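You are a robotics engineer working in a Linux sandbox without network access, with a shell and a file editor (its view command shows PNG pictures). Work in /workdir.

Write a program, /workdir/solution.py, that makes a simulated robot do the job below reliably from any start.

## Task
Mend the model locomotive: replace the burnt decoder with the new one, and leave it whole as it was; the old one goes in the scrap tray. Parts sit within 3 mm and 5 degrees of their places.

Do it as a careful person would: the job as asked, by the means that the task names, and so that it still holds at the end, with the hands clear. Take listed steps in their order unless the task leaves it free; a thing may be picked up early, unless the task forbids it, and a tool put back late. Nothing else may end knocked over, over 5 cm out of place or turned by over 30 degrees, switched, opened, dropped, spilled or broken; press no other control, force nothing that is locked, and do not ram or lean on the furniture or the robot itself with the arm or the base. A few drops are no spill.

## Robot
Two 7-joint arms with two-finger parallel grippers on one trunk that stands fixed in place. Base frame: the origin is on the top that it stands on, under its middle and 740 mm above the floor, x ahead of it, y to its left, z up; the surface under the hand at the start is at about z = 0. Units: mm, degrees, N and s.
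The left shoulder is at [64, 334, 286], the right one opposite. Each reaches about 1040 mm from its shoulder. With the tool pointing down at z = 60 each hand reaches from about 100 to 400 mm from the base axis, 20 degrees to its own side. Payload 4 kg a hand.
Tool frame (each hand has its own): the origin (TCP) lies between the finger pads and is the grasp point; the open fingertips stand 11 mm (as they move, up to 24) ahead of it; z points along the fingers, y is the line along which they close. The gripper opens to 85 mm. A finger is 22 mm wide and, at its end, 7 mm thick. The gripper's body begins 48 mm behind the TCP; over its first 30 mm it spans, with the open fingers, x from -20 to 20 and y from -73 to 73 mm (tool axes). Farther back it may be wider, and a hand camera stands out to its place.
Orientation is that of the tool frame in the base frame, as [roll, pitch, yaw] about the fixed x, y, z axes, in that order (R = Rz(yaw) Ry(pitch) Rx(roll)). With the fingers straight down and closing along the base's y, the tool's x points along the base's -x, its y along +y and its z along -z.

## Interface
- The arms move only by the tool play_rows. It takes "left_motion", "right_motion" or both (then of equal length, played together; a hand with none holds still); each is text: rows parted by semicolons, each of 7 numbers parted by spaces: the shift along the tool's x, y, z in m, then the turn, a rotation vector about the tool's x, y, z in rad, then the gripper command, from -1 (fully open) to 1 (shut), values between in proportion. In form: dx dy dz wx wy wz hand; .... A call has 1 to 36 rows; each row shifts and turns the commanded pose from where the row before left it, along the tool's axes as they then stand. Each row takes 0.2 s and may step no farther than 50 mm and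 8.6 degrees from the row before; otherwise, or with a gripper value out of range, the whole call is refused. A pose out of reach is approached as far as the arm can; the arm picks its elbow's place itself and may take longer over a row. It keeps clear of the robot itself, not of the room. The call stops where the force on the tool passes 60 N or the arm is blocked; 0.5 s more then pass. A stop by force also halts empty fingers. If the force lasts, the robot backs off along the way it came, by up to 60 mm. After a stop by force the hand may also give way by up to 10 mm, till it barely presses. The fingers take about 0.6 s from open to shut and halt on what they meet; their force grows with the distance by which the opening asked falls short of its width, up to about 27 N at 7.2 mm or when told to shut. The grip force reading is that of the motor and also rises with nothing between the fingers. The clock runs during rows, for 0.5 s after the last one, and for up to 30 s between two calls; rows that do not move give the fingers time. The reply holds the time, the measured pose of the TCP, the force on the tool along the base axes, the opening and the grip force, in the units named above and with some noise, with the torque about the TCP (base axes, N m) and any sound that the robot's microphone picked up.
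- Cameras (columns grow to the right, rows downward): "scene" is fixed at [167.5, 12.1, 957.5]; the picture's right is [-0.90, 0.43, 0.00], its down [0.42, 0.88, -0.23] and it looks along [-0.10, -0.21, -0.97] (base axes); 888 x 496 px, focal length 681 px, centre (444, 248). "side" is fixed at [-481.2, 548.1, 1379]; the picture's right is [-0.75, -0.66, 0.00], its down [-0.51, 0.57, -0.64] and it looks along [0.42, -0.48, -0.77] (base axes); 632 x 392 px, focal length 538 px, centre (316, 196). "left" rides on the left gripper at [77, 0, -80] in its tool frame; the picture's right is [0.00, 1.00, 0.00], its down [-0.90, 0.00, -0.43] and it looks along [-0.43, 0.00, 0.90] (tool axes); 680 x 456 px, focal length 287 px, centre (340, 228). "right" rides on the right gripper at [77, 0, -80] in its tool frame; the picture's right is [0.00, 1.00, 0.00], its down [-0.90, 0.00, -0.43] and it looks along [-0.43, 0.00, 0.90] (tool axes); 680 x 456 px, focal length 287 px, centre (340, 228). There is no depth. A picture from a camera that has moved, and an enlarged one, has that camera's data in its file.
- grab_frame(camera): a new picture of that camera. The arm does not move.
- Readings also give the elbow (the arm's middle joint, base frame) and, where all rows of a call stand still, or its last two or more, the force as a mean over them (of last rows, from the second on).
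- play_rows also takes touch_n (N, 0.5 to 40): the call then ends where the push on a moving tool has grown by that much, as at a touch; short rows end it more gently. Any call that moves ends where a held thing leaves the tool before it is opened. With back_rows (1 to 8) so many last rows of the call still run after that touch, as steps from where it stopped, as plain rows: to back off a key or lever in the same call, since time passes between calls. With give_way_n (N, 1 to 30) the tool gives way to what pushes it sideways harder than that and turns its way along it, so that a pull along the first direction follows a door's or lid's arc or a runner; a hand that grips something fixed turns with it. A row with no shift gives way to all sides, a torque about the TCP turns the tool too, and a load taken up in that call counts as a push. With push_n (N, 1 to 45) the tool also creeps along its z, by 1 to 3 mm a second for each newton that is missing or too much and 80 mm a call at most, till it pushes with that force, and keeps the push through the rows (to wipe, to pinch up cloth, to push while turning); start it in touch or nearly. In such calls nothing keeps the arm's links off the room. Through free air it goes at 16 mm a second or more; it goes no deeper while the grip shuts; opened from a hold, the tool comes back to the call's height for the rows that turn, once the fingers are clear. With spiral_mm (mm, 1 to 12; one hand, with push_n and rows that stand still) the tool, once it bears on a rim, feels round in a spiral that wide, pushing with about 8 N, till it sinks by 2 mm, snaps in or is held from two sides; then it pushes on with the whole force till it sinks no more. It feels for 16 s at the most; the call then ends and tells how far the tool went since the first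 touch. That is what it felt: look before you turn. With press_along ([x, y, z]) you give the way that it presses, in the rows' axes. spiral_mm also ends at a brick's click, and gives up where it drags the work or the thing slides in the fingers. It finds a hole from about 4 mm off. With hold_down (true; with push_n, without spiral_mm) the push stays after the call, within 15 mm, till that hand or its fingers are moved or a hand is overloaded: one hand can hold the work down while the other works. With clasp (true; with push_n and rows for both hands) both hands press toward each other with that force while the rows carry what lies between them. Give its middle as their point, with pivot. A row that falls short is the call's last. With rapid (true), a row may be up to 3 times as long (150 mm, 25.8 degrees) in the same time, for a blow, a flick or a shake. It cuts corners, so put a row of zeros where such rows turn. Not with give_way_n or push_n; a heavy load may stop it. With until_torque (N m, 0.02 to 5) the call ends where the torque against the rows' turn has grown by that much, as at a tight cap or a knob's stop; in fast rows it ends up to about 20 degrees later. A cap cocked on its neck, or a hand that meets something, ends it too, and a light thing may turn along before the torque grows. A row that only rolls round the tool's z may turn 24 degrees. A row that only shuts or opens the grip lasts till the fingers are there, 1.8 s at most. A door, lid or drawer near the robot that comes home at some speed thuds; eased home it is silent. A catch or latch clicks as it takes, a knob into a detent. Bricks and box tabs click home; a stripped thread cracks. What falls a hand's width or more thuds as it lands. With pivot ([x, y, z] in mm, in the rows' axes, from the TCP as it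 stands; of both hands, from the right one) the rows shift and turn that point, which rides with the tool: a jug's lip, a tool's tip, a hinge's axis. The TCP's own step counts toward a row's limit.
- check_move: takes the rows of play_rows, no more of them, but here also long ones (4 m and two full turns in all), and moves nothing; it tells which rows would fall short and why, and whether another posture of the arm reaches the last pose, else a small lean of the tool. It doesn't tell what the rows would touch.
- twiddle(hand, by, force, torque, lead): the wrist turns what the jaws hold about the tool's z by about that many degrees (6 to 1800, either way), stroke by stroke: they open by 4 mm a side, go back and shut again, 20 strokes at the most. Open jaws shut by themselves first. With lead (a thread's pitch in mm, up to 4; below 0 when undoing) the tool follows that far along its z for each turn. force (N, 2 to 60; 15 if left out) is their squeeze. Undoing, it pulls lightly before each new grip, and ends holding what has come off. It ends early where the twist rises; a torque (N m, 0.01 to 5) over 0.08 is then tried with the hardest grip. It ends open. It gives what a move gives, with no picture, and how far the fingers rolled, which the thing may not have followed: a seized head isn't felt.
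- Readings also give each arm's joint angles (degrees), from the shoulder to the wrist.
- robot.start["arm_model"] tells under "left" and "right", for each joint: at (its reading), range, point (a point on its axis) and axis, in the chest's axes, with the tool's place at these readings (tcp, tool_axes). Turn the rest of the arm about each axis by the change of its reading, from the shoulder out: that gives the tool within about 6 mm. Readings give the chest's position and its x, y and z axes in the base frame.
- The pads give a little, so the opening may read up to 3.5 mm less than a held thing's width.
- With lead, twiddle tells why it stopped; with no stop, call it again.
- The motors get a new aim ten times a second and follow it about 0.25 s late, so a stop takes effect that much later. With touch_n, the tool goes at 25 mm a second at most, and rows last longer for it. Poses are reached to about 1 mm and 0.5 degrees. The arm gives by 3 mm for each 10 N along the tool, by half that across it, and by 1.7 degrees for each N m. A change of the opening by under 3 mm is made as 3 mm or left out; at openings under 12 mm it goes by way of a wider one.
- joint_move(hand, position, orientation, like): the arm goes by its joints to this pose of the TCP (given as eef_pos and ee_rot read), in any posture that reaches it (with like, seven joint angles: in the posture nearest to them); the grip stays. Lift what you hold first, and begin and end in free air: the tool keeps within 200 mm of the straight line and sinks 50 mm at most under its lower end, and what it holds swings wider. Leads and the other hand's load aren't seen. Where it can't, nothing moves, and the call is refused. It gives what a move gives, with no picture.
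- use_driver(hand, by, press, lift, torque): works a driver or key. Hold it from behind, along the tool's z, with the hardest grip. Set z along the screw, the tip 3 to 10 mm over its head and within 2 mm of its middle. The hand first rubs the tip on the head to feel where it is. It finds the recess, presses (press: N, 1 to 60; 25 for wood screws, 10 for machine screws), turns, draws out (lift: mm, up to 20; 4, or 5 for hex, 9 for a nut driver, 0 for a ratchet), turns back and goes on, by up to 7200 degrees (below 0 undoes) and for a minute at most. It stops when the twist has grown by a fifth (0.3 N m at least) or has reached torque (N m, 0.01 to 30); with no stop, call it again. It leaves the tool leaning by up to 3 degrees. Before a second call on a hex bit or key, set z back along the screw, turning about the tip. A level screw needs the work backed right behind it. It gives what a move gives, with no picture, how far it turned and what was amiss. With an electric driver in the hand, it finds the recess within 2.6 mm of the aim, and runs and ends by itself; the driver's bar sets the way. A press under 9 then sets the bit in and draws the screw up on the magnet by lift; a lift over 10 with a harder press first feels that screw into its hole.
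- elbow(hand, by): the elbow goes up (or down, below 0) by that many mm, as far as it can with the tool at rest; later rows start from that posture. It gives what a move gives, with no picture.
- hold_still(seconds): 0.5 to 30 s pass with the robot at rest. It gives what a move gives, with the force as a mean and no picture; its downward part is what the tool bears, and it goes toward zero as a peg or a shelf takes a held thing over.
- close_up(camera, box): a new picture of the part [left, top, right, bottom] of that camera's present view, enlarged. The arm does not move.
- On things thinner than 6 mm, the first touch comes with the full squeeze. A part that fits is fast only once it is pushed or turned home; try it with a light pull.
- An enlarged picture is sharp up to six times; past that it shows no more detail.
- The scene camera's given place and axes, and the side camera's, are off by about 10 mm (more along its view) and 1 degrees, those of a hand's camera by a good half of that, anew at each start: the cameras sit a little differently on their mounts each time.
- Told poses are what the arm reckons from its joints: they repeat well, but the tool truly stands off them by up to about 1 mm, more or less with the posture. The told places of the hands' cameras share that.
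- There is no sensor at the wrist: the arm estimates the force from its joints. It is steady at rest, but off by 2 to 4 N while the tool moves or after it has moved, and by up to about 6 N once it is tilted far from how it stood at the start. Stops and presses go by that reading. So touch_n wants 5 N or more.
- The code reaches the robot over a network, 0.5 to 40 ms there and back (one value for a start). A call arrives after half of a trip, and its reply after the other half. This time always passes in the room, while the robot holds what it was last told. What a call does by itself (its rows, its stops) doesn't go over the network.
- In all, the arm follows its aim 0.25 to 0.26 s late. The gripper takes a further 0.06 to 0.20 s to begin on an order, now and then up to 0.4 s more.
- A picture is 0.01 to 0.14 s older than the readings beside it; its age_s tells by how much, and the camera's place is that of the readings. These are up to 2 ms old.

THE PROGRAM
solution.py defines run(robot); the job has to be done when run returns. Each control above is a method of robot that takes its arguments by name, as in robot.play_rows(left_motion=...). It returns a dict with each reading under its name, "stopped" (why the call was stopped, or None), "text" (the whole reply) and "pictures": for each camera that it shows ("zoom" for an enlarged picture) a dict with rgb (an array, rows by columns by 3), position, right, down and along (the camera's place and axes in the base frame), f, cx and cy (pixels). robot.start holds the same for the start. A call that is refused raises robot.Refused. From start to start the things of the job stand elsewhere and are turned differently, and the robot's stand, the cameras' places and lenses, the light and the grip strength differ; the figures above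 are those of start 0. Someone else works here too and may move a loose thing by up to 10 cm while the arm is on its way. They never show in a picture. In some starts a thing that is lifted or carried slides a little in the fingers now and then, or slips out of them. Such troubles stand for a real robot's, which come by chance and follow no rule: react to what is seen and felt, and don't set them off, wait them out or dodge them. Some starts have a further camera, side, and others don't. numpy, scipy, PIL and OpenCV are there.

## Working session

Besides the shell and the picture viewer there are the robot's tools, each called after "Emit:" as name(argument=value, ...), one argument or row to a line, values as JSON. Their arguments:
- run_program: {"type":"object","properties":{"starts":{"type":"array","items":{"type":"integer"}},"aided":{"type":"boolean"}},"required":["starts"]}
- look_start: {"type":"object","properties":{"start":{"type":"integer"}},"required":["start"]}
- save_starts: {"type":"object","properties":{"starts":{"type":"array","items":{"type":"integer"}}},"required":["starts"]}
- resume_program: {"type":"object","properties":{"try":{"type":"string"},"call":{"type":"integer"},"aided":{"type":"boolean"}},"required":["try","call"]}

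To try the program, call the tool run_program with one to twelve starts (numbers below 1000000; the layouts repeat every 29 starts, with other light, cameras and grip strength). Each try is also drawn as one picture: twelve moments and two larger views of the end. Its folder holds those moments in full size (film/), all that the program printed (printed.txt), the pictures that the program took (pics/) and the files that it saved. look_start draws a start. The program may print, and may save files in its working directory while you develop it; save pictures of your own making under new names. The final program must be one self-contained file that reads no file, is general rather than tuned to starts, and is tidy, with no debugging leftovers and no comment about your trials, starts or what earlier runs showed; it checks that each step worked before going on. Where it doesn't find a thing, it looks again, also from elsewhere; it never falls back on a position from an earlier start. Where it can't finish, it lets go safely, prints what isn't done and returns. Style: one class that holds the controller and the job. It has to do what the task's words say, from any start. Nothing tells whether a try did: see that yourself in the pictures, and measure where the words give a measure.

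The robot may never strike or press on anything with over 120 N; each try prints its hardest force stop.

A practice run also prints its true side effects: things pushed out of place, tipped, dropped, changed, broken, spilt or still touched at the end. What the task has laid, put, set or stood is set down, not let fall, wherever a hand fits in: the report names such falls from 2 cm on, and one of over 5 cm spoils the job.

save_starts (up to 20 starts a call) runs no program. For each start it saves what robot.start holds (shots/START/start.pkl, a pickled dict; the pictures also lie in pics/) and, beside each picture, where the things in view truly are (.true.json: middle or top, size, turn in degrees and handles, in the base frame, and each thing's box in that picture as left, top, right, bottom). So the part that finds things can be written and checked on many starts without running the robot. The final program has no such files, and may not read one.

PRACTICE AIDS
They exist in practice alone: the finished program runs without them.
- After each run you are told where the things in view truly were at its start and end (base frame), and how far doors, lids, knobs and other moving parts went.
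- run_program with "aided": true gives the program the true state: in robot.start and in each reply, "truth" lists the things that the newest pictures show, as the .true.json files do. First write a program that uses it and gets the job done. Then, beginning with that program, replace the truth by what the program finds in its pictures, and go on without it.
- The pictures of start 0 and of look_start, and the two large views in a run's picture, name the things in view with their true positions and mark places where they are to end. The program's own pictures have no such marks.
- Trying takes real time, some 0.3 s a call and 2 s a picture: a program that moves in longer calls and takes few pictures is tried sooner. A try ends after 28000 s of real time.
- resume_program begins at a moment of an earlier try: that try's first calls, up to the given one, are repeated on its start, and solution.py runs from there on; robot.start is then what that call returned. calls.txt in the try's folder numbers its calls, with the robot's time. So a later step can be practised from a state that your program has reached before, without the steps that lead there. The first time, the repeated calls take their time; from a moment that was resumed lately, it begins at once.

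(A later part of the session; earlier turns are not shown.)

```bash
cd /workdir; sed -n 860,1420p sol.py
```

```text
        """Measures the chassis by its circuit board. It rolls on the rails, so it may have gone some way along them."""
        for again in (False, True):
            views = self.inspect('chassis') if again else views
            prior = level(self.places['chassis'], DECK)
            place, share = self.fit(MODELS['chassis'], prior, [3, 2, .5, .3, .3, 1], views, prior[:3, :3],
                                    reaches=(5, 3, 1.5, .8, .5))
            if share > .35:
                self.places['chassis'] = place
                return
        raise RuntimeError('the circuit board does not show clearly')

    def square_on(self, grasp):
        """Whether the camera looks straight at one face of a thing that is held so, which tells little of its tilt."""
        return abs(unit((inv(grasp.grip) @ self.camera_in_tool)[:3, 3])).max() > .96

    def check_grip(self):
        """Measures how the load sits in the fingers. It counts as slid only if that fits the picture much better."""
        held, thing, tool = self.held, MODELS[self.held.name], self.tool()
        if abs(self.width() - held.width) > 4:
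            raise RuntimeError('the %s has left the fingers' % held.name)
        if self.square_on(held) and tilt_in_hand(held) > USABLE_TILT:
            return
        prior, axes, size = tool @ held.grip, tool[:3, :3], thing.size
        views = [self.look(apply(prior, thing.corners), size / 3)]
        fits = [self.fit(thing, prior, [.05] * 6, views, axes, (.8,)),
                self.fit(thing, prior, [1, 1, 1, .7, 1.5, .7], views, axes, (1.5, .8, .5))]
        if fits[1][1] < .85 or max(apart(fits[1][0], prior)) > 1.5:
            for sag, tilt in product((0, size / 6), (0, -12, 12, -25, 25)):
                T = nudged(raised(prior, -sag), [0, 0, 0, 0, tilt, 0], axes)
                T = self.climb(thing, T, views, [size / 12, 0, size / 12, 0, size / 20, 0], axes)
                T, _ = self.fit(thing, T, [5, 1, 5, .7, 8, .7], views, axes)
                fits.append(self.fit(thing, T, [5, 1, 5, .7, 8, .7], views, axes, (1.5, .8, .5)))
        scores = [self.likeness(thing, T, views, 40) + share - min(sum(apart(T, prior)) / 100, .1) for T, share in fits]
        scores[0] += .08
        if max(scores) > .8:
            held.grip = inv(tool) @ fits[np.argmax(scores)][0]
        if max(scores) <= .8 or np.any(np.greater(apart(held.grip, held.first_grip), (2 + size / 7, 28))):
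            raise RuntimeError('the %s has slid in the fingers' % held.name)

    def map_clutter(self):
        """Notes where the overviews show neither the table nor a known thing; wide patches count as tall."""
        layers = self.ground_map(self.overviews, 'table', 0)
        cells = np.insert(GRID[::2, ::2], 2, 0, axis=2)
        for layer, view in zip(layers, self.overviews):
            eye = self.camera(view)[:3, 3]
            hits = [ray_hits(SOLIDS[name] + [[-10], [10]], place, eye, cells.reshape(-1, 3) - eye).min(1)
                    for name, place in self.places.items()]
            hidden = np.isfinite(np.min(hits, axis=0)).reshape(cells.shape[:2])
            layer[hidden.repeat(2, 0).repeat(2, 1)] = np.nan
        unknown = np.uint8(np.isfinite(layers).any(0) & (np.nansum(layers, 0) < .5))
        for width, height in ((14, 18), (38, 75)):
            patches = cv2.morphologyEx(unknown, cv2.MORPH_OPEN, np.ones((width // CELL,) * 2))
            self.clutter[height] = CELL * cv2.distanceTransform(1 - patches, cv2.DIST_L2, 5)

    def table_places(self, name, rotations=None, patch=64):
        """Poses for the thing on bare table, the best in each patch for each rotation.

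        Their costs are low where it stands upright, with room and close by.
        """
        thing = MODELS[name]
        for layer in np.uint8(self.ground_map(self.overviews, 'table', 0) > .5):
            self.bare |= cv2.erode(cv2.medianBlur(layer, 3), np.ones((3, 3)))
        free = self.bare & np.array([self.distance(np.insert(row, 2, 10, axis=1), {name}) > 9.9 for row in GRID])
        room = CELL * cv2.distanceTransform(np.pad(free[1:-1, 1:-1], 1), cv2.DIST_L2, 5)
        spots = GRID[::4, ::4].reshape(-1, 2)
        patches = spots // patch @ [100, 1]
        remoteness = (norm(spots - HUB, axis=1) + norm(spots - self.shoulder, axis=1)) / 20
        if 'leaflet' in self.places:
            foot = apply(inv(self.places['leaflet']), np.insert(spots, 2, 0, axis=1))
            remoteness -= box_distance(SOLIDS['leaflet'], foot).clip(max=150) / 10
        choices = []
        for rotation in rotations or [turn('z', yaw) @ rest for rest in thing.rests for yaw in range(0, 360, 15)]:
            outline = spots[:, None] + (thing.points[::len(thing.points) // 80] @ rotation.T)[:, :2]
            gap = sample(room, (outline - GRID[0, 0]) / CELL).min(1)
            cost = remoteness - gap.clip(max=25) + slant(rotation[:, 2]) / 12
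            if name != 'new decoder' and 'new decoder' in self.places:
                cost += (80 - norm(outline - self.places['new decoder'][:2, 3], axis=2).min(1)).clip(0) / 3
            order = np.array([i for i in np.argsort(cost) if gap[i] >= 3], int)
            cheapest = order[np.unique(patches[order], return_index=True)[1]]
            choices += [(cost[i], resting(thing, rotation, spots[i], 0)) for i in cheapest]
        return choices

    def tray_places(self):
        """Poses for the burnt decoder in the tray, with costs that are low in the middle."""
        thing, tray = MODELS['burnt decoder'], self.places['tray']
        return [(np.hypot(x, y) / 3, resting(thing, tray[:3, :3] @ turn('z', yaw) @ rest, apply(tray, [x, y, 0]), 4))
                for rest, yaw, x, y in product(thing.rests, range(0, 360, 30), (0, -12, 12), (0, -9, 9))]

    # Planning

    def home(self, name):
        return self.places['chassis'] @ HOMES[name]

    def pressing(self, grasp):
        """The pose of the hand when it has pressed home a thing that it holds so."""
        return self.home(grasp.name) @ inv(grasp.grip)

    def suits(self, tool, grasp, spare=RELEASE, margin=1.2):
        """Whether the hand fits in at that pose, both shut on the thing and opened by so much to spare."""
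        return (slant(-tool[:3, 2]) < MOST_LEAN and abs(self.twist(tool)[0]) < 166 - margin
                and 255 < norm(self.span(tool)) < 725
                and all(self.clearance(tool, grasp.width + gap, {grasp.name}) > margin for gap in (0, spare)))

    def serves(self, grasp, tilt=LEVEL_ENOUGH, margin=1.2):
        """Whether the thing can be pressed home as it is held."""
        return grasp.central and tilt_in_hand(grasp) < tilt and self.suits(self.pressing(grasp), grasp, margin=margin)

    def reaches(self, *stops, via=(), grasp=None):
        """Whether the hand gets to these poses with some room to spare toward the right arm."""
        nearer = [pose([*8 * unit(self.shoulder * [1, -1] - T[:2, 3]), 0]) @ T for T in stops]
        return self.way(*via, *nearer, grasp=grasp) is not None

    def strain(self, tool):
        """A cost for poses of the hand that lean or lie near the wrist's limit, the robot or a pose that went wrong."""
        return (slant(-tool[:3, 2]) ** 2 / 300
                + max(0, abs(self.twist(tool)[0]) - 135) / 8
                + max(0, 30 - own_gap(tool)) / 2
                + sum(max(0, 20 - np.dot(apart(tool, T), [.5, .125])) for T in self.mishaps))

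    def grasps(self, name, place, limit=181):
        """The ways to take the thing at that place so that it tilts by no more than limit in the hand, easiest first.

        With the limit LEVEL_ENOUGH they must also serve to press it home.
        """
        found, direct = [], limit == LEVEL_ENOUGH
        for way in fitting_grasps(name):
            tool = place @ inv(way.grip)
            if abs(tool[2, 1]) > .45 or slant(-tool[:3, 2]) > MOST_LEAN or tilt_in_hand(way) > limit:
                continue
            for lift, spare in product((0, 2, 4) if direct else (0, 2, 4, 6), (12, RELEASE)):
                T = raised(tool, lift)
                grasp = Bag(name=name, grip=inv(T) @ place, width=way.width, spare=spare, central=way.central)
                if (self.suits(T, grasp, spare) and self.in_sight(name, place, apply(place, way.spot), T)
                        and (not direct or self.serves(grasp))):
                    grasp.cost = (way.cost + self.strain(T) + 10 * abs(T[2, 1]) + lift - spare / 3
                                  + 2 * self.square_on(grasp) + max(0, 5 - self.clearance(T, way.width + spare, {name}))
                                  + (1.5 * self.strain(self.pressing(grasp)) if direct else tilt_in_hand(grasp) / 5))
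                    found.append(grasp)
                    break
        return sorted(found, key=lambda grasp: grasp.cost)

    def place_for(self, grasp, choices, limit, via=()):
        """The cheapest of the choices (cost, place) where a thing that is held so can be set down, or None.

        A thing that is still needed must lie so that the next grasp can bring its tilt in the hand within the limit.
        """
        needed = grasp.name != 'burnt decoder'
        tools = [(cost, place @ inv(grasp.grip)) for cost, place in choices
                 if not needed or slant(place[:3, 2]) < limit + MOST_LEAN]
        tools = [(cost, tool) for cost, tool in tools if slant(-tool[:3, 2]) < MOST_LEAN]
        if not tools or limit > max(LEVEL_ENOUGH, tilt_in_hand(grasp)) or (via and not self.way(*via)):
            return None
        tools.sort(key=lambda choice: choice[0] + self.strain(choice[1]) + apart(choice[1], self.aim['left'])[1] / 40)
        unreachable = []
        for tool in islice((tool for _, tool in tools if self.suits(tool, grasp)), 150):
            if len(unreachable) >= 12 or any(sum(apart(tool, T)) < 40 for T in unreachable):
                continue
            place = tool @ grasp.grip
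            if needed:
                onward = [other for other in self.grasps(grasp.name, place, limit)
                          if limit == LEVEL_ENOUGH or can_right(other, place)]
                if not onward:
                    continue
                reached = (self.reaches(tool, place @ inv(onward[0].grip), via=via, grasp=grasp)
                           and (limit > LEVEL_ENOUGH or self.reaches(self.pressing(onward[0]))))
            else:
                reached = self.way(*via, tool, grasp=grasp)
            if reached:
                return place
            unreachable.append(tool)
        return None

    def best_place(self, grasp, choices):
        """The place that gets a thing that is held so furthest toward its goal, or None."""
        places = (self.place_for(grasp, choices, limit) for limit in TILT_STEPS)
        return next((place for place in places if place is not None), None)

    def choose_grasp(self, name):
        """A grasp in which the thing can go to its goal, or else to a place where it can be taken better, or None."""
        place, scrap = self.places[name], name == 'burnt decoder'
        for grasp in [] if scrap else self.grasps(name, place, LEVEL_ENOUGH)[:8]:
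            if self.reaches(self.pressing(grasp), via=[place @ inv(grasp.grip)], grasp=grasp):
                return grasp
        choices = self.tray_places() if scrap else self.table_places(name)
        others = [grasp for grasp in self.grasps(name, place) if grasp.central or not self.latched[name]]
        for limit, grasp in product(TILT_STEPS[:1] if scrap else TILT_STEPS, others[:40]):
            if self.place_for(grasp, choices, limit, [place @ inv(grasp.grip)]) is not None:
                return grasp
        return None

    def choose_drag(self, name):
        """Where the shut fingertips can bear on the thing, and a shift that slides it to where it can be taken."""
        thing, place = MODELS[name], self.places[name]
        body, outline = apply(place, corners(thing.boxes[:1])), apply(place, thing.points[::5]).clip([-1e3, -1e3, 8])
        top = [*body.mean(0)[:2], body[:, 2].max()]
        tools = [pose(top, facing(heading, lean)) @ pose([0, 0, -finger_length(0)])
                 for heading, lean in product(range(0, 360, 15), (0, -20, 20))]
        tools = sorted([T for T in tools if self.clearance(T, 0, {name}) > 1], key=self.strain)
        goals = self.table_places(name, [place[:3, :3]], 24)
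        shifts = [(cost, (goal - place)[:3, 3] * [1, 1, 0]) for cost, goal in goals]
        # Dragged sideways, a thing tends to roll over.
        shifts = sorted([way for way in shifts if 20 < norm(way[1]) < 120],
                        key=lambda way: way[0] + norm(way[1]) / 10 - 30 * (unit(way[1]) @ place[:3, 0]) ** 2)
        least, tries = min(3, self.distance(outline, {name}).min()) - 1, 0
        for _, shift in shifts:
            steps = np.linspace(0, shift, 12)
            if self.distance(np.concatenate(outline + steps[:, None]), {name}).min() < least:
                continue
            fitting = [T for T in tools if all(self.clearance(pose(step) @ T, 0, {name}) > 1 for step in steps[1::2])]
            for tool in fitting[:12:4] if self.grasps(name, pose(shift) @ place) else []:
                tries += 1
                if tries < 12 and self.way(tool, pose(shift) @ tool):
                    return tool, shift
        raise RuntimeError('the %s lies so that the hand cannot take it' % name)

    # Handling

    def holding(self, name):
        return self.held is not None and self.held.name == name

    def seated(self, name, distance=3, angle=5):
        """Whether the thing was last seen that close to its home on the chassis."""
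        return np.all(np.less(apart(self.places[name], self.home(name)), (distance, angle)))

    def in_tray(self):
        middle = apply(inv(self.places['tray']), self.places['burnt decoder'][:3, 3])
        return abs(middle[0]) < 36 and abs(middle[1]) < 31 and middle[2] < 24

    def shut_on(self, name):
        """Shuts the fingers, and gives the pose of the tool as they took hold.

        On a clipped-on shell they shut with the hand already rising: the squeeze alone may free the clips, which catch
        again unless the shell leaves at once.
        """
        start, tool = self.aim['left'], self.tool()
        self.last_taken = name
        if name != 'shell' or not self.latched[name]:
            self.set_jaws(0)
            return self.tool()
        self.move(raised(start, -3))
        wide, self.opening['left'] = self.opening['left'], 0
        self.play([raised(start, 3 * row) for row in range(6)], openings=[wide] + [0] * 5)
        if self.latched[name]:
            self.move(raised(start, 2), step=1.5)
        return raised(tool, 2)

    def pick(self, grasp):
        """Closes the fingers on the thing, looking once more just above it and with the fingers round it."""
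        name = grasp.name
        self.set_jaws(grasp.width + grasp.spare)
        goal = self.places[name] @ inv(grasp.grip)
        away = unit(UP - goal[2, 1] * goal[:3, 1]) * (np.ptp(MODELS[name].corners[:, 2]) + 4)
        self.mishaps.append(goal)
        self.travel(pose(away) @ goal)
        self.track(name)
        self.settle(pose(away) @ self.places[name] @ inv(grasp.grip))
        if self.move(pose(-away) @ self.aim['left'], step=4, still=1, touch_n=9):
            raise RuntimeError('the fingers met something beside the %s' % name)
        self.track(name)
        self.settle(self.places[name] @ inv(grasp.grip))
        tool = self.shut_on(name)
        if abs(self.width() - grasp.width) > 3:
            self.set_jaws(grasp.width + grasp.spare)
            raise RuntimeError('the fingers did not close on the %s' % name)
        self.mishaps.pop()
        grasp.grip = grasp.first_grip = inv(tool) @ self.places.pop(name)
        self.held = grasp

    def unplug(self):
        """Rocks a decoder loose and draws it slowly out; a straight pull would lift the chassis off the rails."""
        name, start = self.held.name, self.aim['left']
        pivot = self.home(name) @ pose([0, 0, -4.5])
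        for angle in (-9, -12, 9):
            rocked = pivot @ pose(rotation=turn('y', angle)) @ inv(pivot) @ start
            self.move(rocked, angle=1.4)
            self.move(pose(8.5 * UP + pivot[:3, 0] * angle / 9) @ rocked, step=.7)
            if not self.latched[name]:
                return
            self.move(start, step=1, angle=1.5)

    def drag(self, name):
        """Slides a thing out of a spot that is too cramped for a grasp."""
        tool, shift = self.choose_drag(name)
        self.set_jaws(0)
        self.travel(raised(tool, 12))
        if self.move(raised(tool, -6), step=1.5, touch_n=5):
            bearing = raised(self.aim['left'], -2.2)
            self.move(bearing, pose(shift) @ bearing, step=4)
        self.places[name] = pose(shift) @ self.places[name]
        self.move(raised(self.aim['left'], 40), step=8)

    def take(self, name):
        """Takes the thing and lifts it, easing it off the chassis if it sits there."""
        fast = self.seated(name, 5, 10)
        self.latched[name] &= fast
        grasp = self.choose_grasp(name)
        if not grasp:
            if not fast:
                self.drag(name)
            raise RuntimeError('there was no room to take the %s' % name)
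        self.pick(grasp)
        if fast and name != 'shell':
            self.unplug()
        if self.latched[name]:
            self.mishaps.append(self.aim['left'])
            raise RuntimeError('the %s did not come loose' % name)
        over_chassis = (self.tool() @ self.held.grip)[2, 3] > DECK - 10
        self.move(raised(self.aim['left'], 55 if over_chassis and name == 'shell' else 30), step=10, still=2)
        self.check_grip()

    def release(self):
        """Opens the fingers and draws the hand up off the thing."""
        held, self.held, tool = self.held, None, self.tool()
        self.places[held.name] = tool @ held.grip
        self.set_jaws(held.width + RELEASE)
        self.back_off(pose(45 * unit(UP - tool[2, 1] * tool[:3, 1])) @ self.aim['left'], 10)

    def carry(self, choices):
        """Takes the load to just above the best of the places, and gives that place."""
        for _ in range(3):
            place = self.best_place(self.held, choices)
            if place is None:
                raise RuntimeError('there is no room for the %s' % self.held.name)
            tool = place @ inv(self.held.grip)
            self.travel(raised(tool, 35))
            self.check_grip()
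            if max(apart(place @ inv(self.held.grip), tool)) < 4:
                break
        return place

    def set_down(self, place):
        """Lowers the load gently to its place and lets go."""
        tool = place @ inv(self.held.grip)
        self.settle(raised(tool, 30))
        if self.move(raised(tool, 3), step=4, touch_n=6) or self.move(raised(tool, -.7), step=1, still=1, touch_n=6):
            self.check_grip()
            if (self.tool() @ self.held.grip - place)[2, 3] > 3.5 + MODELS[self.held.name].size / 20:
                self.mishaps.append(tool)
                raise RuntimeError('something is in the way of the %s' % self.held.name)
        self.release()

    def press_home(self):
        """Lines the load up over its home on the chassis and presses it in, feeling for the way if it meets a rim."""
        name = self.held.name
        hover, force, rims = PRESSING[name]

        def goal(height):
            return raised(self.pressing(self.held), height)

        def height():
            return (self.tool() - goal(0))[2, 3]

        for rim in rims:
            back = unit((goal(0) @ self.camera_in_tool - goal(0))[:3, 3] * [1, 1, 0]) * MODELS[name].size * -.55
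            self.travel(pose(back) @ goal(60))
            self.track_chassis([self.look(apply(self.places['chassis'], MODELS['chassis'].corners), 10)])
            for _ in range(3):
                self.check_grip()
                if max(apart(self.tool(), goal(hover + 18))) < 4:
                    break
                self.travel(goal(hover + 18))
            self.settle(goal(hover))
            start = self.aim['left']
            self.move(raised(start, -hover), step=1, touch_n=6)
            if rim < height() < 10:
                down = list(-self.aim['left'][2, :3])
                self.move(self.aim['left'], still=3, push_n=force, spiral_mm=3, press_along=down)
            if height() < rim:
                self.move(raised(self.aim['left'], -height() - force / 3), step=1, touch_n=force)
            if self.latched[name]:
                self.move(raised(self.tool(), -2), step=2)
                return
            self.back_off(raised(start, 10), 2)
        raise RuntimeError('the %s did not snap home' % name)

    # The job

    def park_right_arm(self):
        """Raises the left hand and puts the right one aside, if possible with its upper arm leaning away."""
        self.rise('left')
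        self.move(pose(RESTS['right']['position'], turn('xyz', RESTS['right']['orientation'])), hand='right')
        self.attempt(lambda: self.rest('right'))

    def survey(self):
        """Finds the things, and calibrates the hand camera on the shell."""
        for index in range(3):
            self.overlook(index)
        self.balance_colours(self.overviews[0])
        self.find_flat('leaflet', self.overviews)
        if not self.spot('shell', self.overviews):
            self.hunt('shell')
        place = self.climb(MODELS['shell'], level(self.places['shell'], DECK), self.overviews, [8, 8, 0, 0, 0, 4])
        self.places['shell'] = place
        views = []
        for spot, swing in (([45, 0, 135], 80), ([-45, 0, 135], -80), ([0, 0, 100], 0)):
            stops = [place @ pose(spot, facing(share * swing)) for share in (1, .7, .4)]
            self.travel(next(filter(self.way, stops), stops[0]))
            views.append(self.look(apply(place, MODELS['shell'].corners), 18))
        place = self.calibrate(place, views)
        self.places.update({'shell': place, 'chassis': place, 'burnt decoder': place @ SOCKET})
        self.find_flat('leaflet', self.overviews)
        self.find_flat('pad', self.overviews)
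        for name in ('tray', 'new decoder'):
            if not self.spot(name, self.overviews):
                self.hunt(name)
        self.map_clutter()

    def remove_shell(self):
        if not self.holding('shell'):
            self.inspect('shell')
            if self.latched['shell']:
                self.places['chassis'] = level(self.places['shell'], DECK) @ inv(HOMES['shell'])
            outline = apply(inv(self.places['chassis']) @ self.places['shell'], MODELS['shell'].points)
            if box_distance(SOLIDS['chassis'], outline).min() > 20:
                return
            self.take('shell')
        self.set_down(self.carry(self.table_places('shell')))

    def scrap_burnt_decoder(self):
        name = 'burnt decoder'
        if not self.holding(name):
            views = self.inspect(name)
            if self.in_tray():
                return
            if self.seated(name, 15, 12):
                self.track_chassis(views)
            if self.seated(name, 5, 10):
                self.places[name] = self.home(name)
            self.take(name)
        for _ in range(3):
            place, tray = self.carry(self.tray_places()), self.places['tray']
            if self.fit_tray(tray, [self.look()])[1] > .5:
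                break
            if not self.find_flat('tray', self.views_of('tray', (140, 210), 150)):
                self.hunt('tray')
            if apart(tray, self.places['tray'])[0] < 8:
                place = self.carry(self.tray_places())
                break
        self.set_down(place)
        self.inspect(name)
        if not self.in_tray():
            raise RuntimeError('the burnt decoder is not in the tray')

    def take_for_pressing(self, name):
        """Takes the thing so that it can be pressed home, setting it down for a better grasp where that is needed."""
        for _ in range(4):
            if not self.holding(name):
                self.inspect(name)
                self.take(name)
            if self.serves(self.held, USABLE_TILT, -.5) and self.way(self.pressing(self.held)):
                return
            # It must not go back to where it lay.
            self.mishaps.append(raised(self.aim['left'], -30))
            self.set_down(self.carry(self.table_places(name)))
        raise RuntimeError('the %s could not be turned the right way' % name)

    def install(self, name):
        """Presses the thing home on the chassis, unless it has snapped in already, and checks how it sits."""
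        if not self.latched[name]:
            self.take_for_pressing(name)
            self.press_home()
        if self.held:
            self.release()
        views = self.inspect(name)
        if name != 'shell':
            self.track_chassis(views)
            self.latched[name] &= self.seated(name, 8, 15)
        if not (self.latched[name] and self.seated(name)):
            raise RuntimeError('the %s does not sit in its place' % name)

    def recover(self):
        """Gets the hand clear and empty after a setback."""
        self.reading = self.ask('hold_still', seconds=.5)
        if self.held and abs(self.width() - self.held.width) > 4:
            lost, self.held = self.held, None
            self.set_jaws(lost.width + RELEASE)
        elif self.held and self.latched[self.held.name]:
            self.release()
        if not self.held and self.aim['left'][2, 3] < 100:
            self.move(raised(self.aim['left'], 45), step=10)
        aside = pose(20 * unit(np.r_[HUB - self.aim['left'][:2, 3], 0])) @ self.aim['left']
        if own_gap(self.aim['left']) < 30 and self.is_clear(aside, self.held, 3):
            self.move(aside, step=10)
        if self.held:
            self.put_aside()

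    def put_aside(self):
        """Lowers the load onto bare table close by, which sets it level again if it hangs askew, and lets go."""
        held = self.held
        here = self.tool() @ held.grip
        choices = [(cost + apart(place, here)[0] / 10, place) for cost, place in self.table_places(held.name)]
        for grip in (held.grip, held.first_grip):
            place = self.best_place(Bag(**vars(held) | {'grip': grip}), choices)
            if place is not None:
                tool = place @ inv(grip)
                self.travel(raised(tool, MODELS[held.name].size / 2))
                self.move(raised(tool, -1), step=3, still=1, touch_n=10)
                self.release()
                return
        raise RuntimeError('there is no room for the %s' % held.name)

    def put_down_here(self):
        self.move(raised(self.aim['left'], 15 - self.aim['left'][2, 3]), step=4, touch_n=6)
        self.release()

    def attempt(self, action):
        """Tells whether the action worked."""
        try:
            action()
            return True
        except (RuntimeError, self.robot.Refused) as trouble:
            print('Setback:', trouble)
            return False

    def run(self):
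        steps = [('parking the right arm', self.park_right_arm),
                 ('finding the things', self.survey),
                 ('taking the shell off', self.remove_shell),
                 ('putting the burnt decoder in the scrap tray', self.scrap_burnt_decoder),
                 ('plugging the new decoder in', lambda: self.install('new decoder')),
                 ('putting the shell back on', lambda: self.install('shell'))]
        setbacks = 0
        while steps and setbacks < 8:
            if self.attempt(steps[0][1]):
                print('Done:', steps.pop(0)[0])
                setbacks = 0
            else:
                self.attempt(self.recover)
                setbacks += 1
                if setbacks % 2 == 0 and not self.held:
                    self.attempt(lambda: self.rest('left'))
        for letting_go in (self.put_aside, self.put_down_here):
            if self.held:
                self.attempt(letting_go)
        self.attempt(lambda: self.travel(OVERLOOKS[1]))
        if steps:
            print('Not done:', '; '.join(title for title, _ in steps))


def run(robot):
    Mender(robot).run()
```

```bash
cd /workdir; cat rep.py; cat t64.py; cat tail.py; cat res.sh
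```

```text
# replay helpers on dev.pkl
from off import *
import glob
def run(name):
    r=glob.glob('runs/'+name)[0]; D=pickle.load(open(r+'/dev.pkl','rb')); M=mender(); M.balance=D['balance']; return M,D
def getview(D,i,held=None):
    v=dict(D['views'][i]); v['rgb']=cv2.GaussianBlur(cv2.imdecode(np.frombuffer(v['raw'],np.uint8),1).astype(np.float32),(0,0),1); v['masks']={}
    if 'screens' not in v:
        v['screens']={'fingers':(v['tool'],v['fingers'])}
        if held: v['screens'][held['name']]=(v['tool']@held['grip'],MODELS[held['name']].boxes+[[-1],[1]])
    v['tool']=v['screens']['fingers'][0]; return Bag(**v)
def at(M,D,n):
    e=D['events'][n]; M.mount_error=e['mount'].copy(); M.places={'robot':np.eye(4),**e['places']}; M.held=e['held'] and Bag(**e['held'])
    vs=[getview(D,i,e['held']) for i in e['views']]; T=vs[-1].tool
    M.reading={'left_eef_pos':T[:3,3],'left_ee_rot':six(T)[3:],'left_gripper_width':M.held.width if M.held else 54}; M.aim['left']=T
    if 'clutter' in D: M.clutter=D['clutter'] if isinstance(D['clutter'],dict) else {75:D['clutter']}
    return e,vs
from rep import *
import warnings; warnings.simplefilter('ignore')
M,D=run('062_start247'); name='new decoder'
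e,vs=at(M,D,40); M.overviews=[getview(D,i) for i in (0,1,2)]; M.held=None; M.way=lambda *a,**k:True; M.latched={k:False for k in M.latched}
M.places[name]=e['T']; g=M.choose_grasp(name); p=M.best_place(g,M.table_places(name)); M.places[name]=p; ch=M.table_places(name)
print(fmt(six(p),0))
for g in M.grasps(name,p,85):
    tools=[(c,q@inv(g.grip),q) for c,q in ch if slant(q[:3,2])<73]
    tools=[t for t in tools if slant(-t[1][:3,2])<52]; tools.sort(key=lambda t:t[0]+M.strain(t[1]))
    ok=[t for t in tools if M.suits(t[1],g)]
    print('grasp',g.width,round(tilt_in_hand(g)),fmt(six(p@inv(g.grip)),0),len(tools),len(ok), tools and (fmt(six(tools[0][1]),0), M.clearance(tools[0][1],18,{name})))


# ---- development logging (not part of the final program)
import pickle as _pk, time as _tm, traceback as _tb, os as _os
_LOG = []
def _six(T): return np.r_[T[:3,3],Rotation.from_matrix(T[:3,:3]).as_euler('xyz',degrees=True)]
def _f(v,n=1): return '['+' '.join(('%.'+str(n)+'f')%x for x in v)+']'
def _log(s): _LOG.append(s)
class _Proxy:
    def __init__(s, r): s.r=r; s.start=r.start; s.Refused=r.Refused; s.n=0; s.truth={}; s.checks=0; s.t=0; s.t0=_tm.time()
    def __getattr__(s, name):
        if name=='sides': raise AttributeError
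        f=getattr(s.r,name)
        def call(**k):
            s.n+=1
            if _tm.time()-s.t0>1700: raise TimeoutError('watchdog')
            try: o=f(**k)
            except s.Refused as e:
                _log('%3d   %s REFUSED %s'%(s.n,name,str(e)[:200])); raise
            for t in o.get('truth') or []: s.truth[t['name']]=t
            extra=' | '.join(l[:300] for l in o['text'].split('\n') if l and not l.startswith(('left_','right_','chest','time_s','left joints','right joints')))
            if name=='check_move':
                s.checks+=1
                if 'every row is in reach' not in extra: _log('%3d   check %s'%(s.n,extra[:170]))
            elif 'left_eef_pos' in o:
                s.t=o['time_s']; rows=k.get('left_motion','').count(';')+1
                wr=np.array(o['left_eef_pos'])-310*turn('xyz',o['left_ee_rot'])[:,2]; u=unit(wr[:2]-[60,330]); el=np.array(o['left_elbow']); side=u[0]*(el[1]-330)-u[1]*(el[0]-60); s.sides=getattr(s,'sides',[])+[(side,el[2])]
                _log('%3d   t%.0f %s%d %s %s F%s w%.1f e%.0f/%.0f %s %s'%(s.n,s.t,name[0],rows,_f(o['left_eef_pos']),_f(o['left_ee_rot']),_f(o['left_wrist_force']),o['left_gripper_width'],side,el[2],'T%g'%k['touch_n'] if 'touch_n' in k else '',extra))
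            return o
        return call
def _draw(M,thing,T,view,label):
    im=np.ascontiguousarray(view.rgb[:,:,::-1].clip(0,255).astype(np.uint8))
    local=inv(M.camera(view))@T; allp=project(view,local,thing.corners)[0]
    lo,hi=allp.min(0).clip(0,view.size),allp.max(0).clip(0,view.size); c=(lo+hi)/2; k=max(680/view.size[0],min(4,(np.array([680,456])/(hi-lo+100)).min())); o=c-np.array([680,456])/k/2
    im=cv2.warpAffine(im,np.array([[k,0,-o[0]*k],[0,k,-o[1]*k]],float),(680,456),flags=cv2.INTER_CUBIC)
    P=lambda u:tuple(int(round(a*8)) for a in np.clip((u-o)*k,-3000,3000))
    for b in allp.reshape(-1,8,2):
        for i in range(8):
            for j in (1,2,4):
                if not i&j: cv2.line(im,P(b[i]),P(b[i|j]),(0,255,0),1,cv2.LINE_AA,3)
    m=M.match_edges(thing,T,view,.6)
    if m:
        for p in m.pixels: cv2.circle(im,P(p),9,(255,0,255),-1,cv2.LINE_AA,3)
    cv2.putText(im,label,(5,20),0,.6,(0,255,255),2); return im
_TN={'shell':'locomotive shell','chassis':'locomotive chassis','new decoder':'new decoder','burnt decoder':'burnt decoder','tray':'scrap tray','pad':'antistatic pad','leaflet':'locomotive leaflet'}
class _Dev(Mender):
    def __init__(s,robot):
        s.all=[]; s.ov=[]; s.events=[]; super().__init__(robot)
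    def view(s,p):
        v=super().view(p); v.raw=p['rgb']; return v
    def look(s,*a,**k):
        v=super().look(*a,**k); v.id=len(s.all); v.truth=dict(s.robot.truth); v.call=s.robot.n; v.raw=cv2.imencode('.png',v.raw)[1].tobytes(); s.all.append(v)
        if len(s.all)>14: s.all[-14]=Bag(**{k:x for k,x in vars(s.all[-14]).items() if k not in('rgb','masks')})
        return v
    def tr(s,name):
        t=s.robot.truth.get(_TN[name])
        return ' truth %s y%s t%s'%(t['centre'],t['yaw'],t['tilt']) if t else ''
    def note(s,what,name,T,views,extra=''):
        n=len(s.events); s.events.append(dict(what=what,name=name,T=T,views=[v.id for v in views],mount=s.mount_error.copy(),places=dict(s.places),held=s.held and dict(vars(s.held))))
        _log('E%d %s %s %s v%s %s%s'%(n,what,name,_f(_six(T)) if T is not None else None,[v.id for v in views],extra,s.tr(name)))
        if T is not None and name in MODELS:
            for v in views[-2:]: s.ov.append(('%02d_%d'%(n,v.id),cv2.imencode('.jpg',_draw(s,MODELS[name],T,v,'E%d %s %s v%d'%(n,what,name,v.id)))[1].tobytes()))
    def fit(s,*a,**k):
        r=super().fit(*a,**k); s.share=r[1]; s.fitted=r[0]
        if k.get('calibrate'): s.note('cal','shell',r[0],a[3],'share %.2f mount %s'%(r[1],_f(s.mount_error,2)))
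        return r
    def search(s,name,views,*a,**k):
        t=_tm.process_time(); r=super().search(name,views,*a,**k); s.note('search',name,r[0],views,'like %.2f cpu %.0f'%(r[1],_tm.process_time()-t)); return r
    def find_flat(s,name,views,*a,**k):
        r=super().find_flat(name,views,*a,**k); s.note('flat',name,s.places.get(name),views,str(r)); return r
    def fit_tray(s,prior,views):
        r=super().fit_tray(prior,views)
        if len(views)==1: s.note('traycheck','tray',r[0],views,'share %.2f'%r[1])
        return r
    def pick(s,g):
        _log('## pick %s w%d tool %s'%(g.name,g.width,_f(_six(s.places[g.name]@inv(g.grip)),0))); return super().pick(g)
    def track(s,name,*a,**k):
        try: return super().track(name,*a,**k)
        finally: s.note('track',name,s.fitted,s.all[-1:],'share %.2f'%s.share)
    def track_chassis(s,views,*a,**k):
        try: return super().track_chassis(views,*a,**k)
        finally: s.note('board','chassis',s.fitted,views,'share %.2f'%s.share)
    def check_grip(s,*a,**k):
        n=s.held.name
        try: return super().check_grip(*a,**k)
        finally:
            if s.held: s.note('grip',n,s.tool()@s.held.grip,s.all[-1:],'in hand %s'%(_f(_six(s.held.grip@pose(rotation=facing(0))))))
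_print=print
def print(*a):
    if a[0]!='Done:': _print(*a)
    _log('## '+' '.join(map(str,a)))
def run(robot):
    P=_Proxy(robot); M=_Dev(P); t0=_tm.time()
    try: M.run()
    except Exception: print(_tb.format_exc()[-500:])
    _print('calls',P.n,'checks',P.checks,'pics',len(M.all),'sim',round(P.t),'real',round(_tm.time()-t0),'cpu',round(_tm.process_time()),'elbow',np.min(P.sides[2:],0).round(),np.max(P.sides[2:],0).round())
    open('log.txt','w').write('\n'.join(_LOG)+'\n')
    _pk.dump(dict(views=[{k:x for k,x in vars(v).items() if k not in('rgb','masks')} for v in M.all],events=M.events,ov=dict(M.ov),balance=M.balance,clutter=M.clutter),open('dev.pkl','wb'))
def _resumed(robot, folder, ev, start, opening):
    P=_Proxy(robot); now=robot.start; P.start=_pk.load(open('/workdir/shots/%d/start.pkl'%(start%29),'rb')); M=_Dev(P)
    D=_pk.load(open('/workdir/runs/%s/dev.pkl'%folder,'rb')); e=D['events'][ev]
    M.reading=now; M.aim={h:M.tool(h) for h in M.aim}; M.opening['left']=opening; M.balance=D['balance']; M.mount_error=e['mount']; M.places=e['places']; M.clutter=D['clutter'] if isinstance(D['clutter'],dict) else {75:D['clutter']}; M.held=e['held'] and Bag(**e['held'])
    for v in D['views'][:3]:
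        v=dict(v); v['rgb']=cv2.GaussianBlur(cv2.imdecode(np.frombuffer(v['raw'],np.uint8),1).astype(np.float32),(0,0),1); v['masks']={}; M.overviews.append(Bag(**v))
    return P,M
def _dump(M):
    open('log.txt','w').write('\n'.join(_LOG)+'\n')
    _pk.dump(dict(views=[{k:x for k,x in vars(v).items() if k not in('rgb','masks')} for v in M.all],events=M.events,ov=dict(M.ov),balance=M.balance,clutter=M.clutter),open('dev.pkl','wb'))
#!/bin/sh
# res.sh folder event start opening first_step(2=shell off,3=scrap,4=plug,5=refit) [extra python]
cd /workdir; cat sol.py tail.py > solution.py; cat >> solution.py <<EOT

def run(robot):
    P,M=_resumed(robot,'$1',$2,$3,$4); k=$5; t0=_tm.time()
    M.park_right_arm=M.survey=lambda:None
    if k>2: M.remove_shell=lambda:None; M.latched['shell']=False
    if k>3: M.scrap_burnt_decoder=lambda:None; M.latched['burnt decoder']=False
    if k>4:
        inst=M.install; M.install=lambda n: n=='shell' and inst(n); M.latched['new decoder']=True
    e=_pk.load(open('/workdir/runs/$1/dev.pkl','rb'))['events'][$2]
    if e['what']=='search': M.places[e['name']]=e['T']
    if M.held: M.last_taken=M.held.name; M.held.first_grip=M.held.grip; M.held.loose=False
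    $6
    try: M.run()
    except Exception: print(_tb.format_exc()[-500:])
    _print('calls',P.n,'checks',P.checks,'pics',len(M.all),'sim',round(P.t),'real',round(_tm.time()-t0)); _dump(M)
EOT
python -c "import solution" && echo built
```

```bash
cd /workdir; tail -60 runs/070_start274/log.txt | cut -c1-220; cat t65.py; cat t41.py
```

```text
153   t218 p2 [257.8 -206.0 52.0] [-179.8 -10.8 13.8] F[0.8 -0.7 1.1] w42.1 e-59/546  
154   t220 p8 [258.2 -205.2 28.3] [-179.8 -10.8 13.8] F[-0.8 -3.0 2.0] w42.1 e-59/534 T9 
E27 track new decoder [263.1 -204.2 7.4 -41.1 -0.6 103.7] v[32] share 0.91 truth [265.0, -203.0, 8.0] y104.0 t41
156   t221 p2 [258.3 -205.3 27.2] [-179.3 -10.9 13.7] F[0.8 -2.4 1.8] w42.1 e-59/532  
157   t222 p2 [257.1 -205.7 27.2] [-179.3 -10.9 13.7] F[1.6 -1.7 1.4] w42.1 e-59/532  
158   t223 p1 [257.1 -205.7 27.2] [-179.3 -10.9 13.7] F[1.6 -1.7 1.6] w29.9 e-59/532  
159   t225 p6 [257.4 -205.5 57.8] [-179.3 -10.9 13.7] F[-2.0 -2.3 -1.1] w29.9 e-58/548  
E28 grip new decoder [263.4 -204.1 38.0 -41.1 -0.6 103.7] v[33] in hand [2.3 0.3 20.6 -30.2 -0.2 -89.9] truth [265.0, -203.0, 39.0] y104.0 t42
164   t233 p13 [226.2 -44.9 62.6] [-179.8 -11.7 15.2] F[-1.3 -0.6 1.2] w29.9 e-64/625  
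E29 grip new decoder [231.9 -43.2 38.2 -54.1 -0.3 104.5] v[34] in hand [0.9 -0.1 25.2 -42.4 -0.0 -89.3] truth [234.0, -42.0, 44.0] y105.0 t43
169   t238 p8 [231.6 -43.7 68.4] [-179.7 0.4 15.9] F[-0.5 -0.9 2.7] w29.9 e-33/634  
E30 grip new decoder [232.2 -43.3 43.2 -42.0 -0.3 105.2] v[34] in hand [0.9 -0.1 25.2 -42.4 -0.0 -89.3] truth [235.0, -42.0, 48.0] y106.0 t31
170   t239 p3 [231.4 -43.4 62.8] [-179.7 0.4 15.9] F[-0.1 -0.6 1.7] w29.9 e-32/632  
171   t240 p2 [231.5 -44.7 63.7] [-179.7 0.3 15.9] F[-0.8 -0.4 0.6] w29.9 e-33/632  
172   t242 p7 [231.9 -43.6 36.4] [-179.7 0.4 15.9] F[-0.8 -1.3 3.3] w29.9 e-30/617 T6 
173   t243 p5 [231.8 -43.5 33.0] [-179.7 0.4 15.9] F[-1.1 -1.0 2.8] w29.9 e-31/615 T6 
174   t245 p1 [231.8 -43.6 33.0] [-179.7 0.4 15.4] F[-0.7 -1.2 2.6] w36.7 e-30/615  
175   t247 p7 [231.3 -43.8 77.6] [-179.7 0.3 15.4] F[-1.9 0.7 -1.6] w36.7 e-32/639 T40 
176   t248 p1 [231.3 -43.7 77.5] [-179.7 0.3 15.9] F[-1.6 0.7 -1.2] w54.0 e-32/639  
179   t250 p4 [233.2 -39.5 111.6] [179.8 0.4 15.4] F[0.7 -1.6 0.2] w54.0 e-31/655  
183   t253 p14 [233.1 -39.8 111.7] [-179.9 -0.3 -74.3] F[0.1 0.1 0.4] w54.0 e28/656  
E31 search new decoder [221.5 -47.6 10.0 -89.8 0.1 101.5] v[35, 36] like 0.77 cpu 11 truth [222.0, -47.0, 9.0] y102.0 t90
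## pick new decoder w30 tool [212 -49 27 -180 20 -168]
190   t270 p1 [233.1 -39.8 111.7] [-179.9 -0.3 -74.2] F[0.4 0.0 0.4] w42.1 e28/656  
192   t275 p18 [211.8 -49.5 51.5] [-179.7 19.9 -168.2] F[-0.1 -0.1 0.9] w42.1 e55/615  
E32 track new decoder [222.2 -47.6 9.3 -90.7 -0.3 102.2] v[37] share 0.88 truth [222.0, -47.0, 9.0] y102.0 t90
194   t276 p2 [212.5 -49.9 50.5] [179.9 20.4 -167.9] F[-0.3 -0.9 0.7] w42.1 e54/613  
195   t278 p8 [213.0 -49.9 26.0] [179.8 20.4 -167.9] F[-1.8 -1.1 1.9] w42.1 e51/598 T9 
E33 track new decoder [222.8 -47.5 9.2 -89.7 -0.4 102.2] v[38] share 0.85 truth [222.0, -47.0, 9.0] y102.0 t90
197   t279 p2 [213.7 -49.8 26.2] [179.7 19.5 -167.6] F[-2.9 -0.4 1.4] w42.1 e52/599  
198   t280 p1 [213.7 -49.8 26.2] [179.7 19.5 -167.6] F[-2.7 -0.5 1.4] w29.9 e52/599  
199   t282 p6 [213.2 -49.6 56.7] [179.7 19.5 -167.6] F[-0.9 -1.9 -1.3] w29.9 e58/617  
E34 grip new decoder [222.4 -47.4 39.8 -89.7 -0.4 102.2] v[39] in hand [-3.3 0.1 19.1 -70.2 0.0 90.3] truth [222.0, -47.0, 40.0] y102.0 t90
## Setback: there is no room for the new decoder
201   t289 h1 [213.2 -49.6 56.6] [179.7 19.5 -167.6] F[-0.7 -1.9 -1.4] w29.9 e58/617  
## Setback: there is no room for the new decoder
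## Setback: there is no room for the new decoder
202   t306 h1 [213.2 -49.6 56.6] [179.7 19.5 -167.6] F[-0.7 -2.0 -1.6] w29.9 e58/617  
## Setback: there is no room for the new decoder
## Setback: there is no room for the new decoder
203   t324 h1 [213.2 -49.6 56.6] [179.7 19.5 -167.6] F[-0.8 -1.9 -1.4] w29.9 e58/617  
## Setback: there is no room for the new decoder
## Setback: there is no room for the new decoder
204   t343 h1 [213.2 -49.6 56.6] [179.7 19.5 -167.6] F[-0.6 -2.0 -1.3] w29.9 e58/617  
## Setback: there is no room for the new decoder
## Setback: there is no room for the new decoder
205   t361 h1 [213.2 -49.6 56.6] [179.7 19.5 -167.6] F[-0.7 -1.9 -1.5] w29.9 e58/617  
## Setback: there is no room for the new decoder
## Setback: there is no room for the new decoder
206   t381 h1 [213.2 -49.6 56.6] [179.7 19.5 -167.6] F[-0.5 -2.1 -1.4] w29.9 e58/617  
## Setback: there is no room for the new decoder
## Setback: there is no room for the new decoder
207   t402 h1 [213.2 -49.6 56.6] [179.7 19.5 -167.6] F[-0.8 -2.1 -1.2] w29.9 e58/617  
## Setback: there is no room for the new decoder
## Setback: there is no room for the new decoder
208   t428 p11 [213.4 -49.6 26.0] [179.8 19.5 -167.6] F[1.0 -3.1 2.2] w29.9 e54/599 T6 stopped in row 10 (left hand): the force on the tool changed by as much as was asked; the commanded pose now lies on the row's line, 
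209   t430 p1 [213.5 -49.6 26.0] [179.8 19.5 -167.6] F[1.1 -3.0 1.8] w36.7 e54/599  
210   t433 p7 [212.8 -49.0 71.2] [179.8 19.5 -167.6] F[-0.7 -1.5 -0.9] w36.7 e60/624 T40 
212   t436 p16 [170.2 -150.0 379.5] [-180.0 0.0 -89.9] F[-1.0 -1.2 0.6] w36.7 e33/664  
## Not done: plugging the new decoder in; putting the shell back on
from rep import *
import warnings,sys; warnings.simplefilter('ignore')
from t41 import case
rng=np.random.default_rng(5); runs=sorted(glob.glob('runs/06[89]_*'))+sorted(glob.glob('runs/061_*'))
for k in range(12):
  for r in runs:
    r=r[5:]; D=pickle.load(open('runs/'+r+'/dev.pkl','rb')); n=[i for i,e in enumerate(D['events']) if e['name']=='new decoder' and e['what']=='search' and 'shell' in e['places'] and e['places']['shell'][2,3]<20][0]
    p=D['events'][n]['T'][:2,3]; a=rng.uniform(0,7); x,y=p+rng.uniform(40,100)*np.array([np.cos(a),np.sin(a)])
    if x<0: continue
    o=case((r,n,'new decoder',x,y,rng.choice([0,1,2,3,4,5,5]),rng.uniform(0,360)))
    if o: print(r[:4]+o,flush=True)
from rep import *
import warnings,sys; warnings.simplefilter('ignore')
from multiprocessing import Pool
def case(a):
    r,n,name,x,y,rest,yaw=a
    M,D=run(r); e,vs=at(M,D,n); M.overviews=[getview(D,i) for i in (0,1,2)]; M.held=None
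    M.way=lambda *a,**k:True; M.latched={k:False for k in M.latched}
    P=resting(MODELS[name],turn('z',yaw)@MODELS[name].rests[rest],(x,y),0); M.places[name]=P
    if M.distance(apply(P,MODELS[name].points).clip([-1e3,-1e3,5]),{name}).min()<1: return None
    out='%s (%d,%d) rest%d yaw%d:'%(r[4:],x,y,rest,yaw); t=time.process_time()
    for i in range(6):
        g=M.choose_grasp(name)
        if g is None:
            try: tool,shift=M.choose_drag(name)
            except RuntimeError: out+=' STUCK'; break
            M.places[name]=pose(shift)@M.places[name]; out+=' drag'; continue
        out+=' g%d/%d'%(g.width,round(tilt_in_hand(g)))
        if M.serves(g): out+=' OK'; break
        p=M.best_place(g,M.table_places(name)); M.places[name]=p; out+='>%d@%d,%d'%(round(slant(p[:3,2])),*p[:2,3])
    return out+' cpu%d'%(time.process_time()-t)
if __name__=='__main__':
    rng=np.random.default_rng(int(sys.argv[1])); cases=[]
    for r in sys.argv[4:]:
        D=pickle.load(open('runs/'+r+'/dev.pkl','rb')); n=[i for i,e in enumerate(D['events']) if e['name']=='new decoder' and e['what']=='search' and 'shell' in e['places'] and e['places']['shell'][2,3]<20][0]
        name=sys.argv[2]
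        for k in range(int(sys.argv[3])):
            cases.append((r,n,name,rng.uniform(60,300),rng.uniform(-300,40),rng.choice([3,4,5,5,6,7] if name!='shell' else [1,2,3,4]),rng.uniform(0,360)))
    with Pool(2) as p:
        for o in p.imap_unordered(case,cases):
            if o: print(o,flush=True)
```

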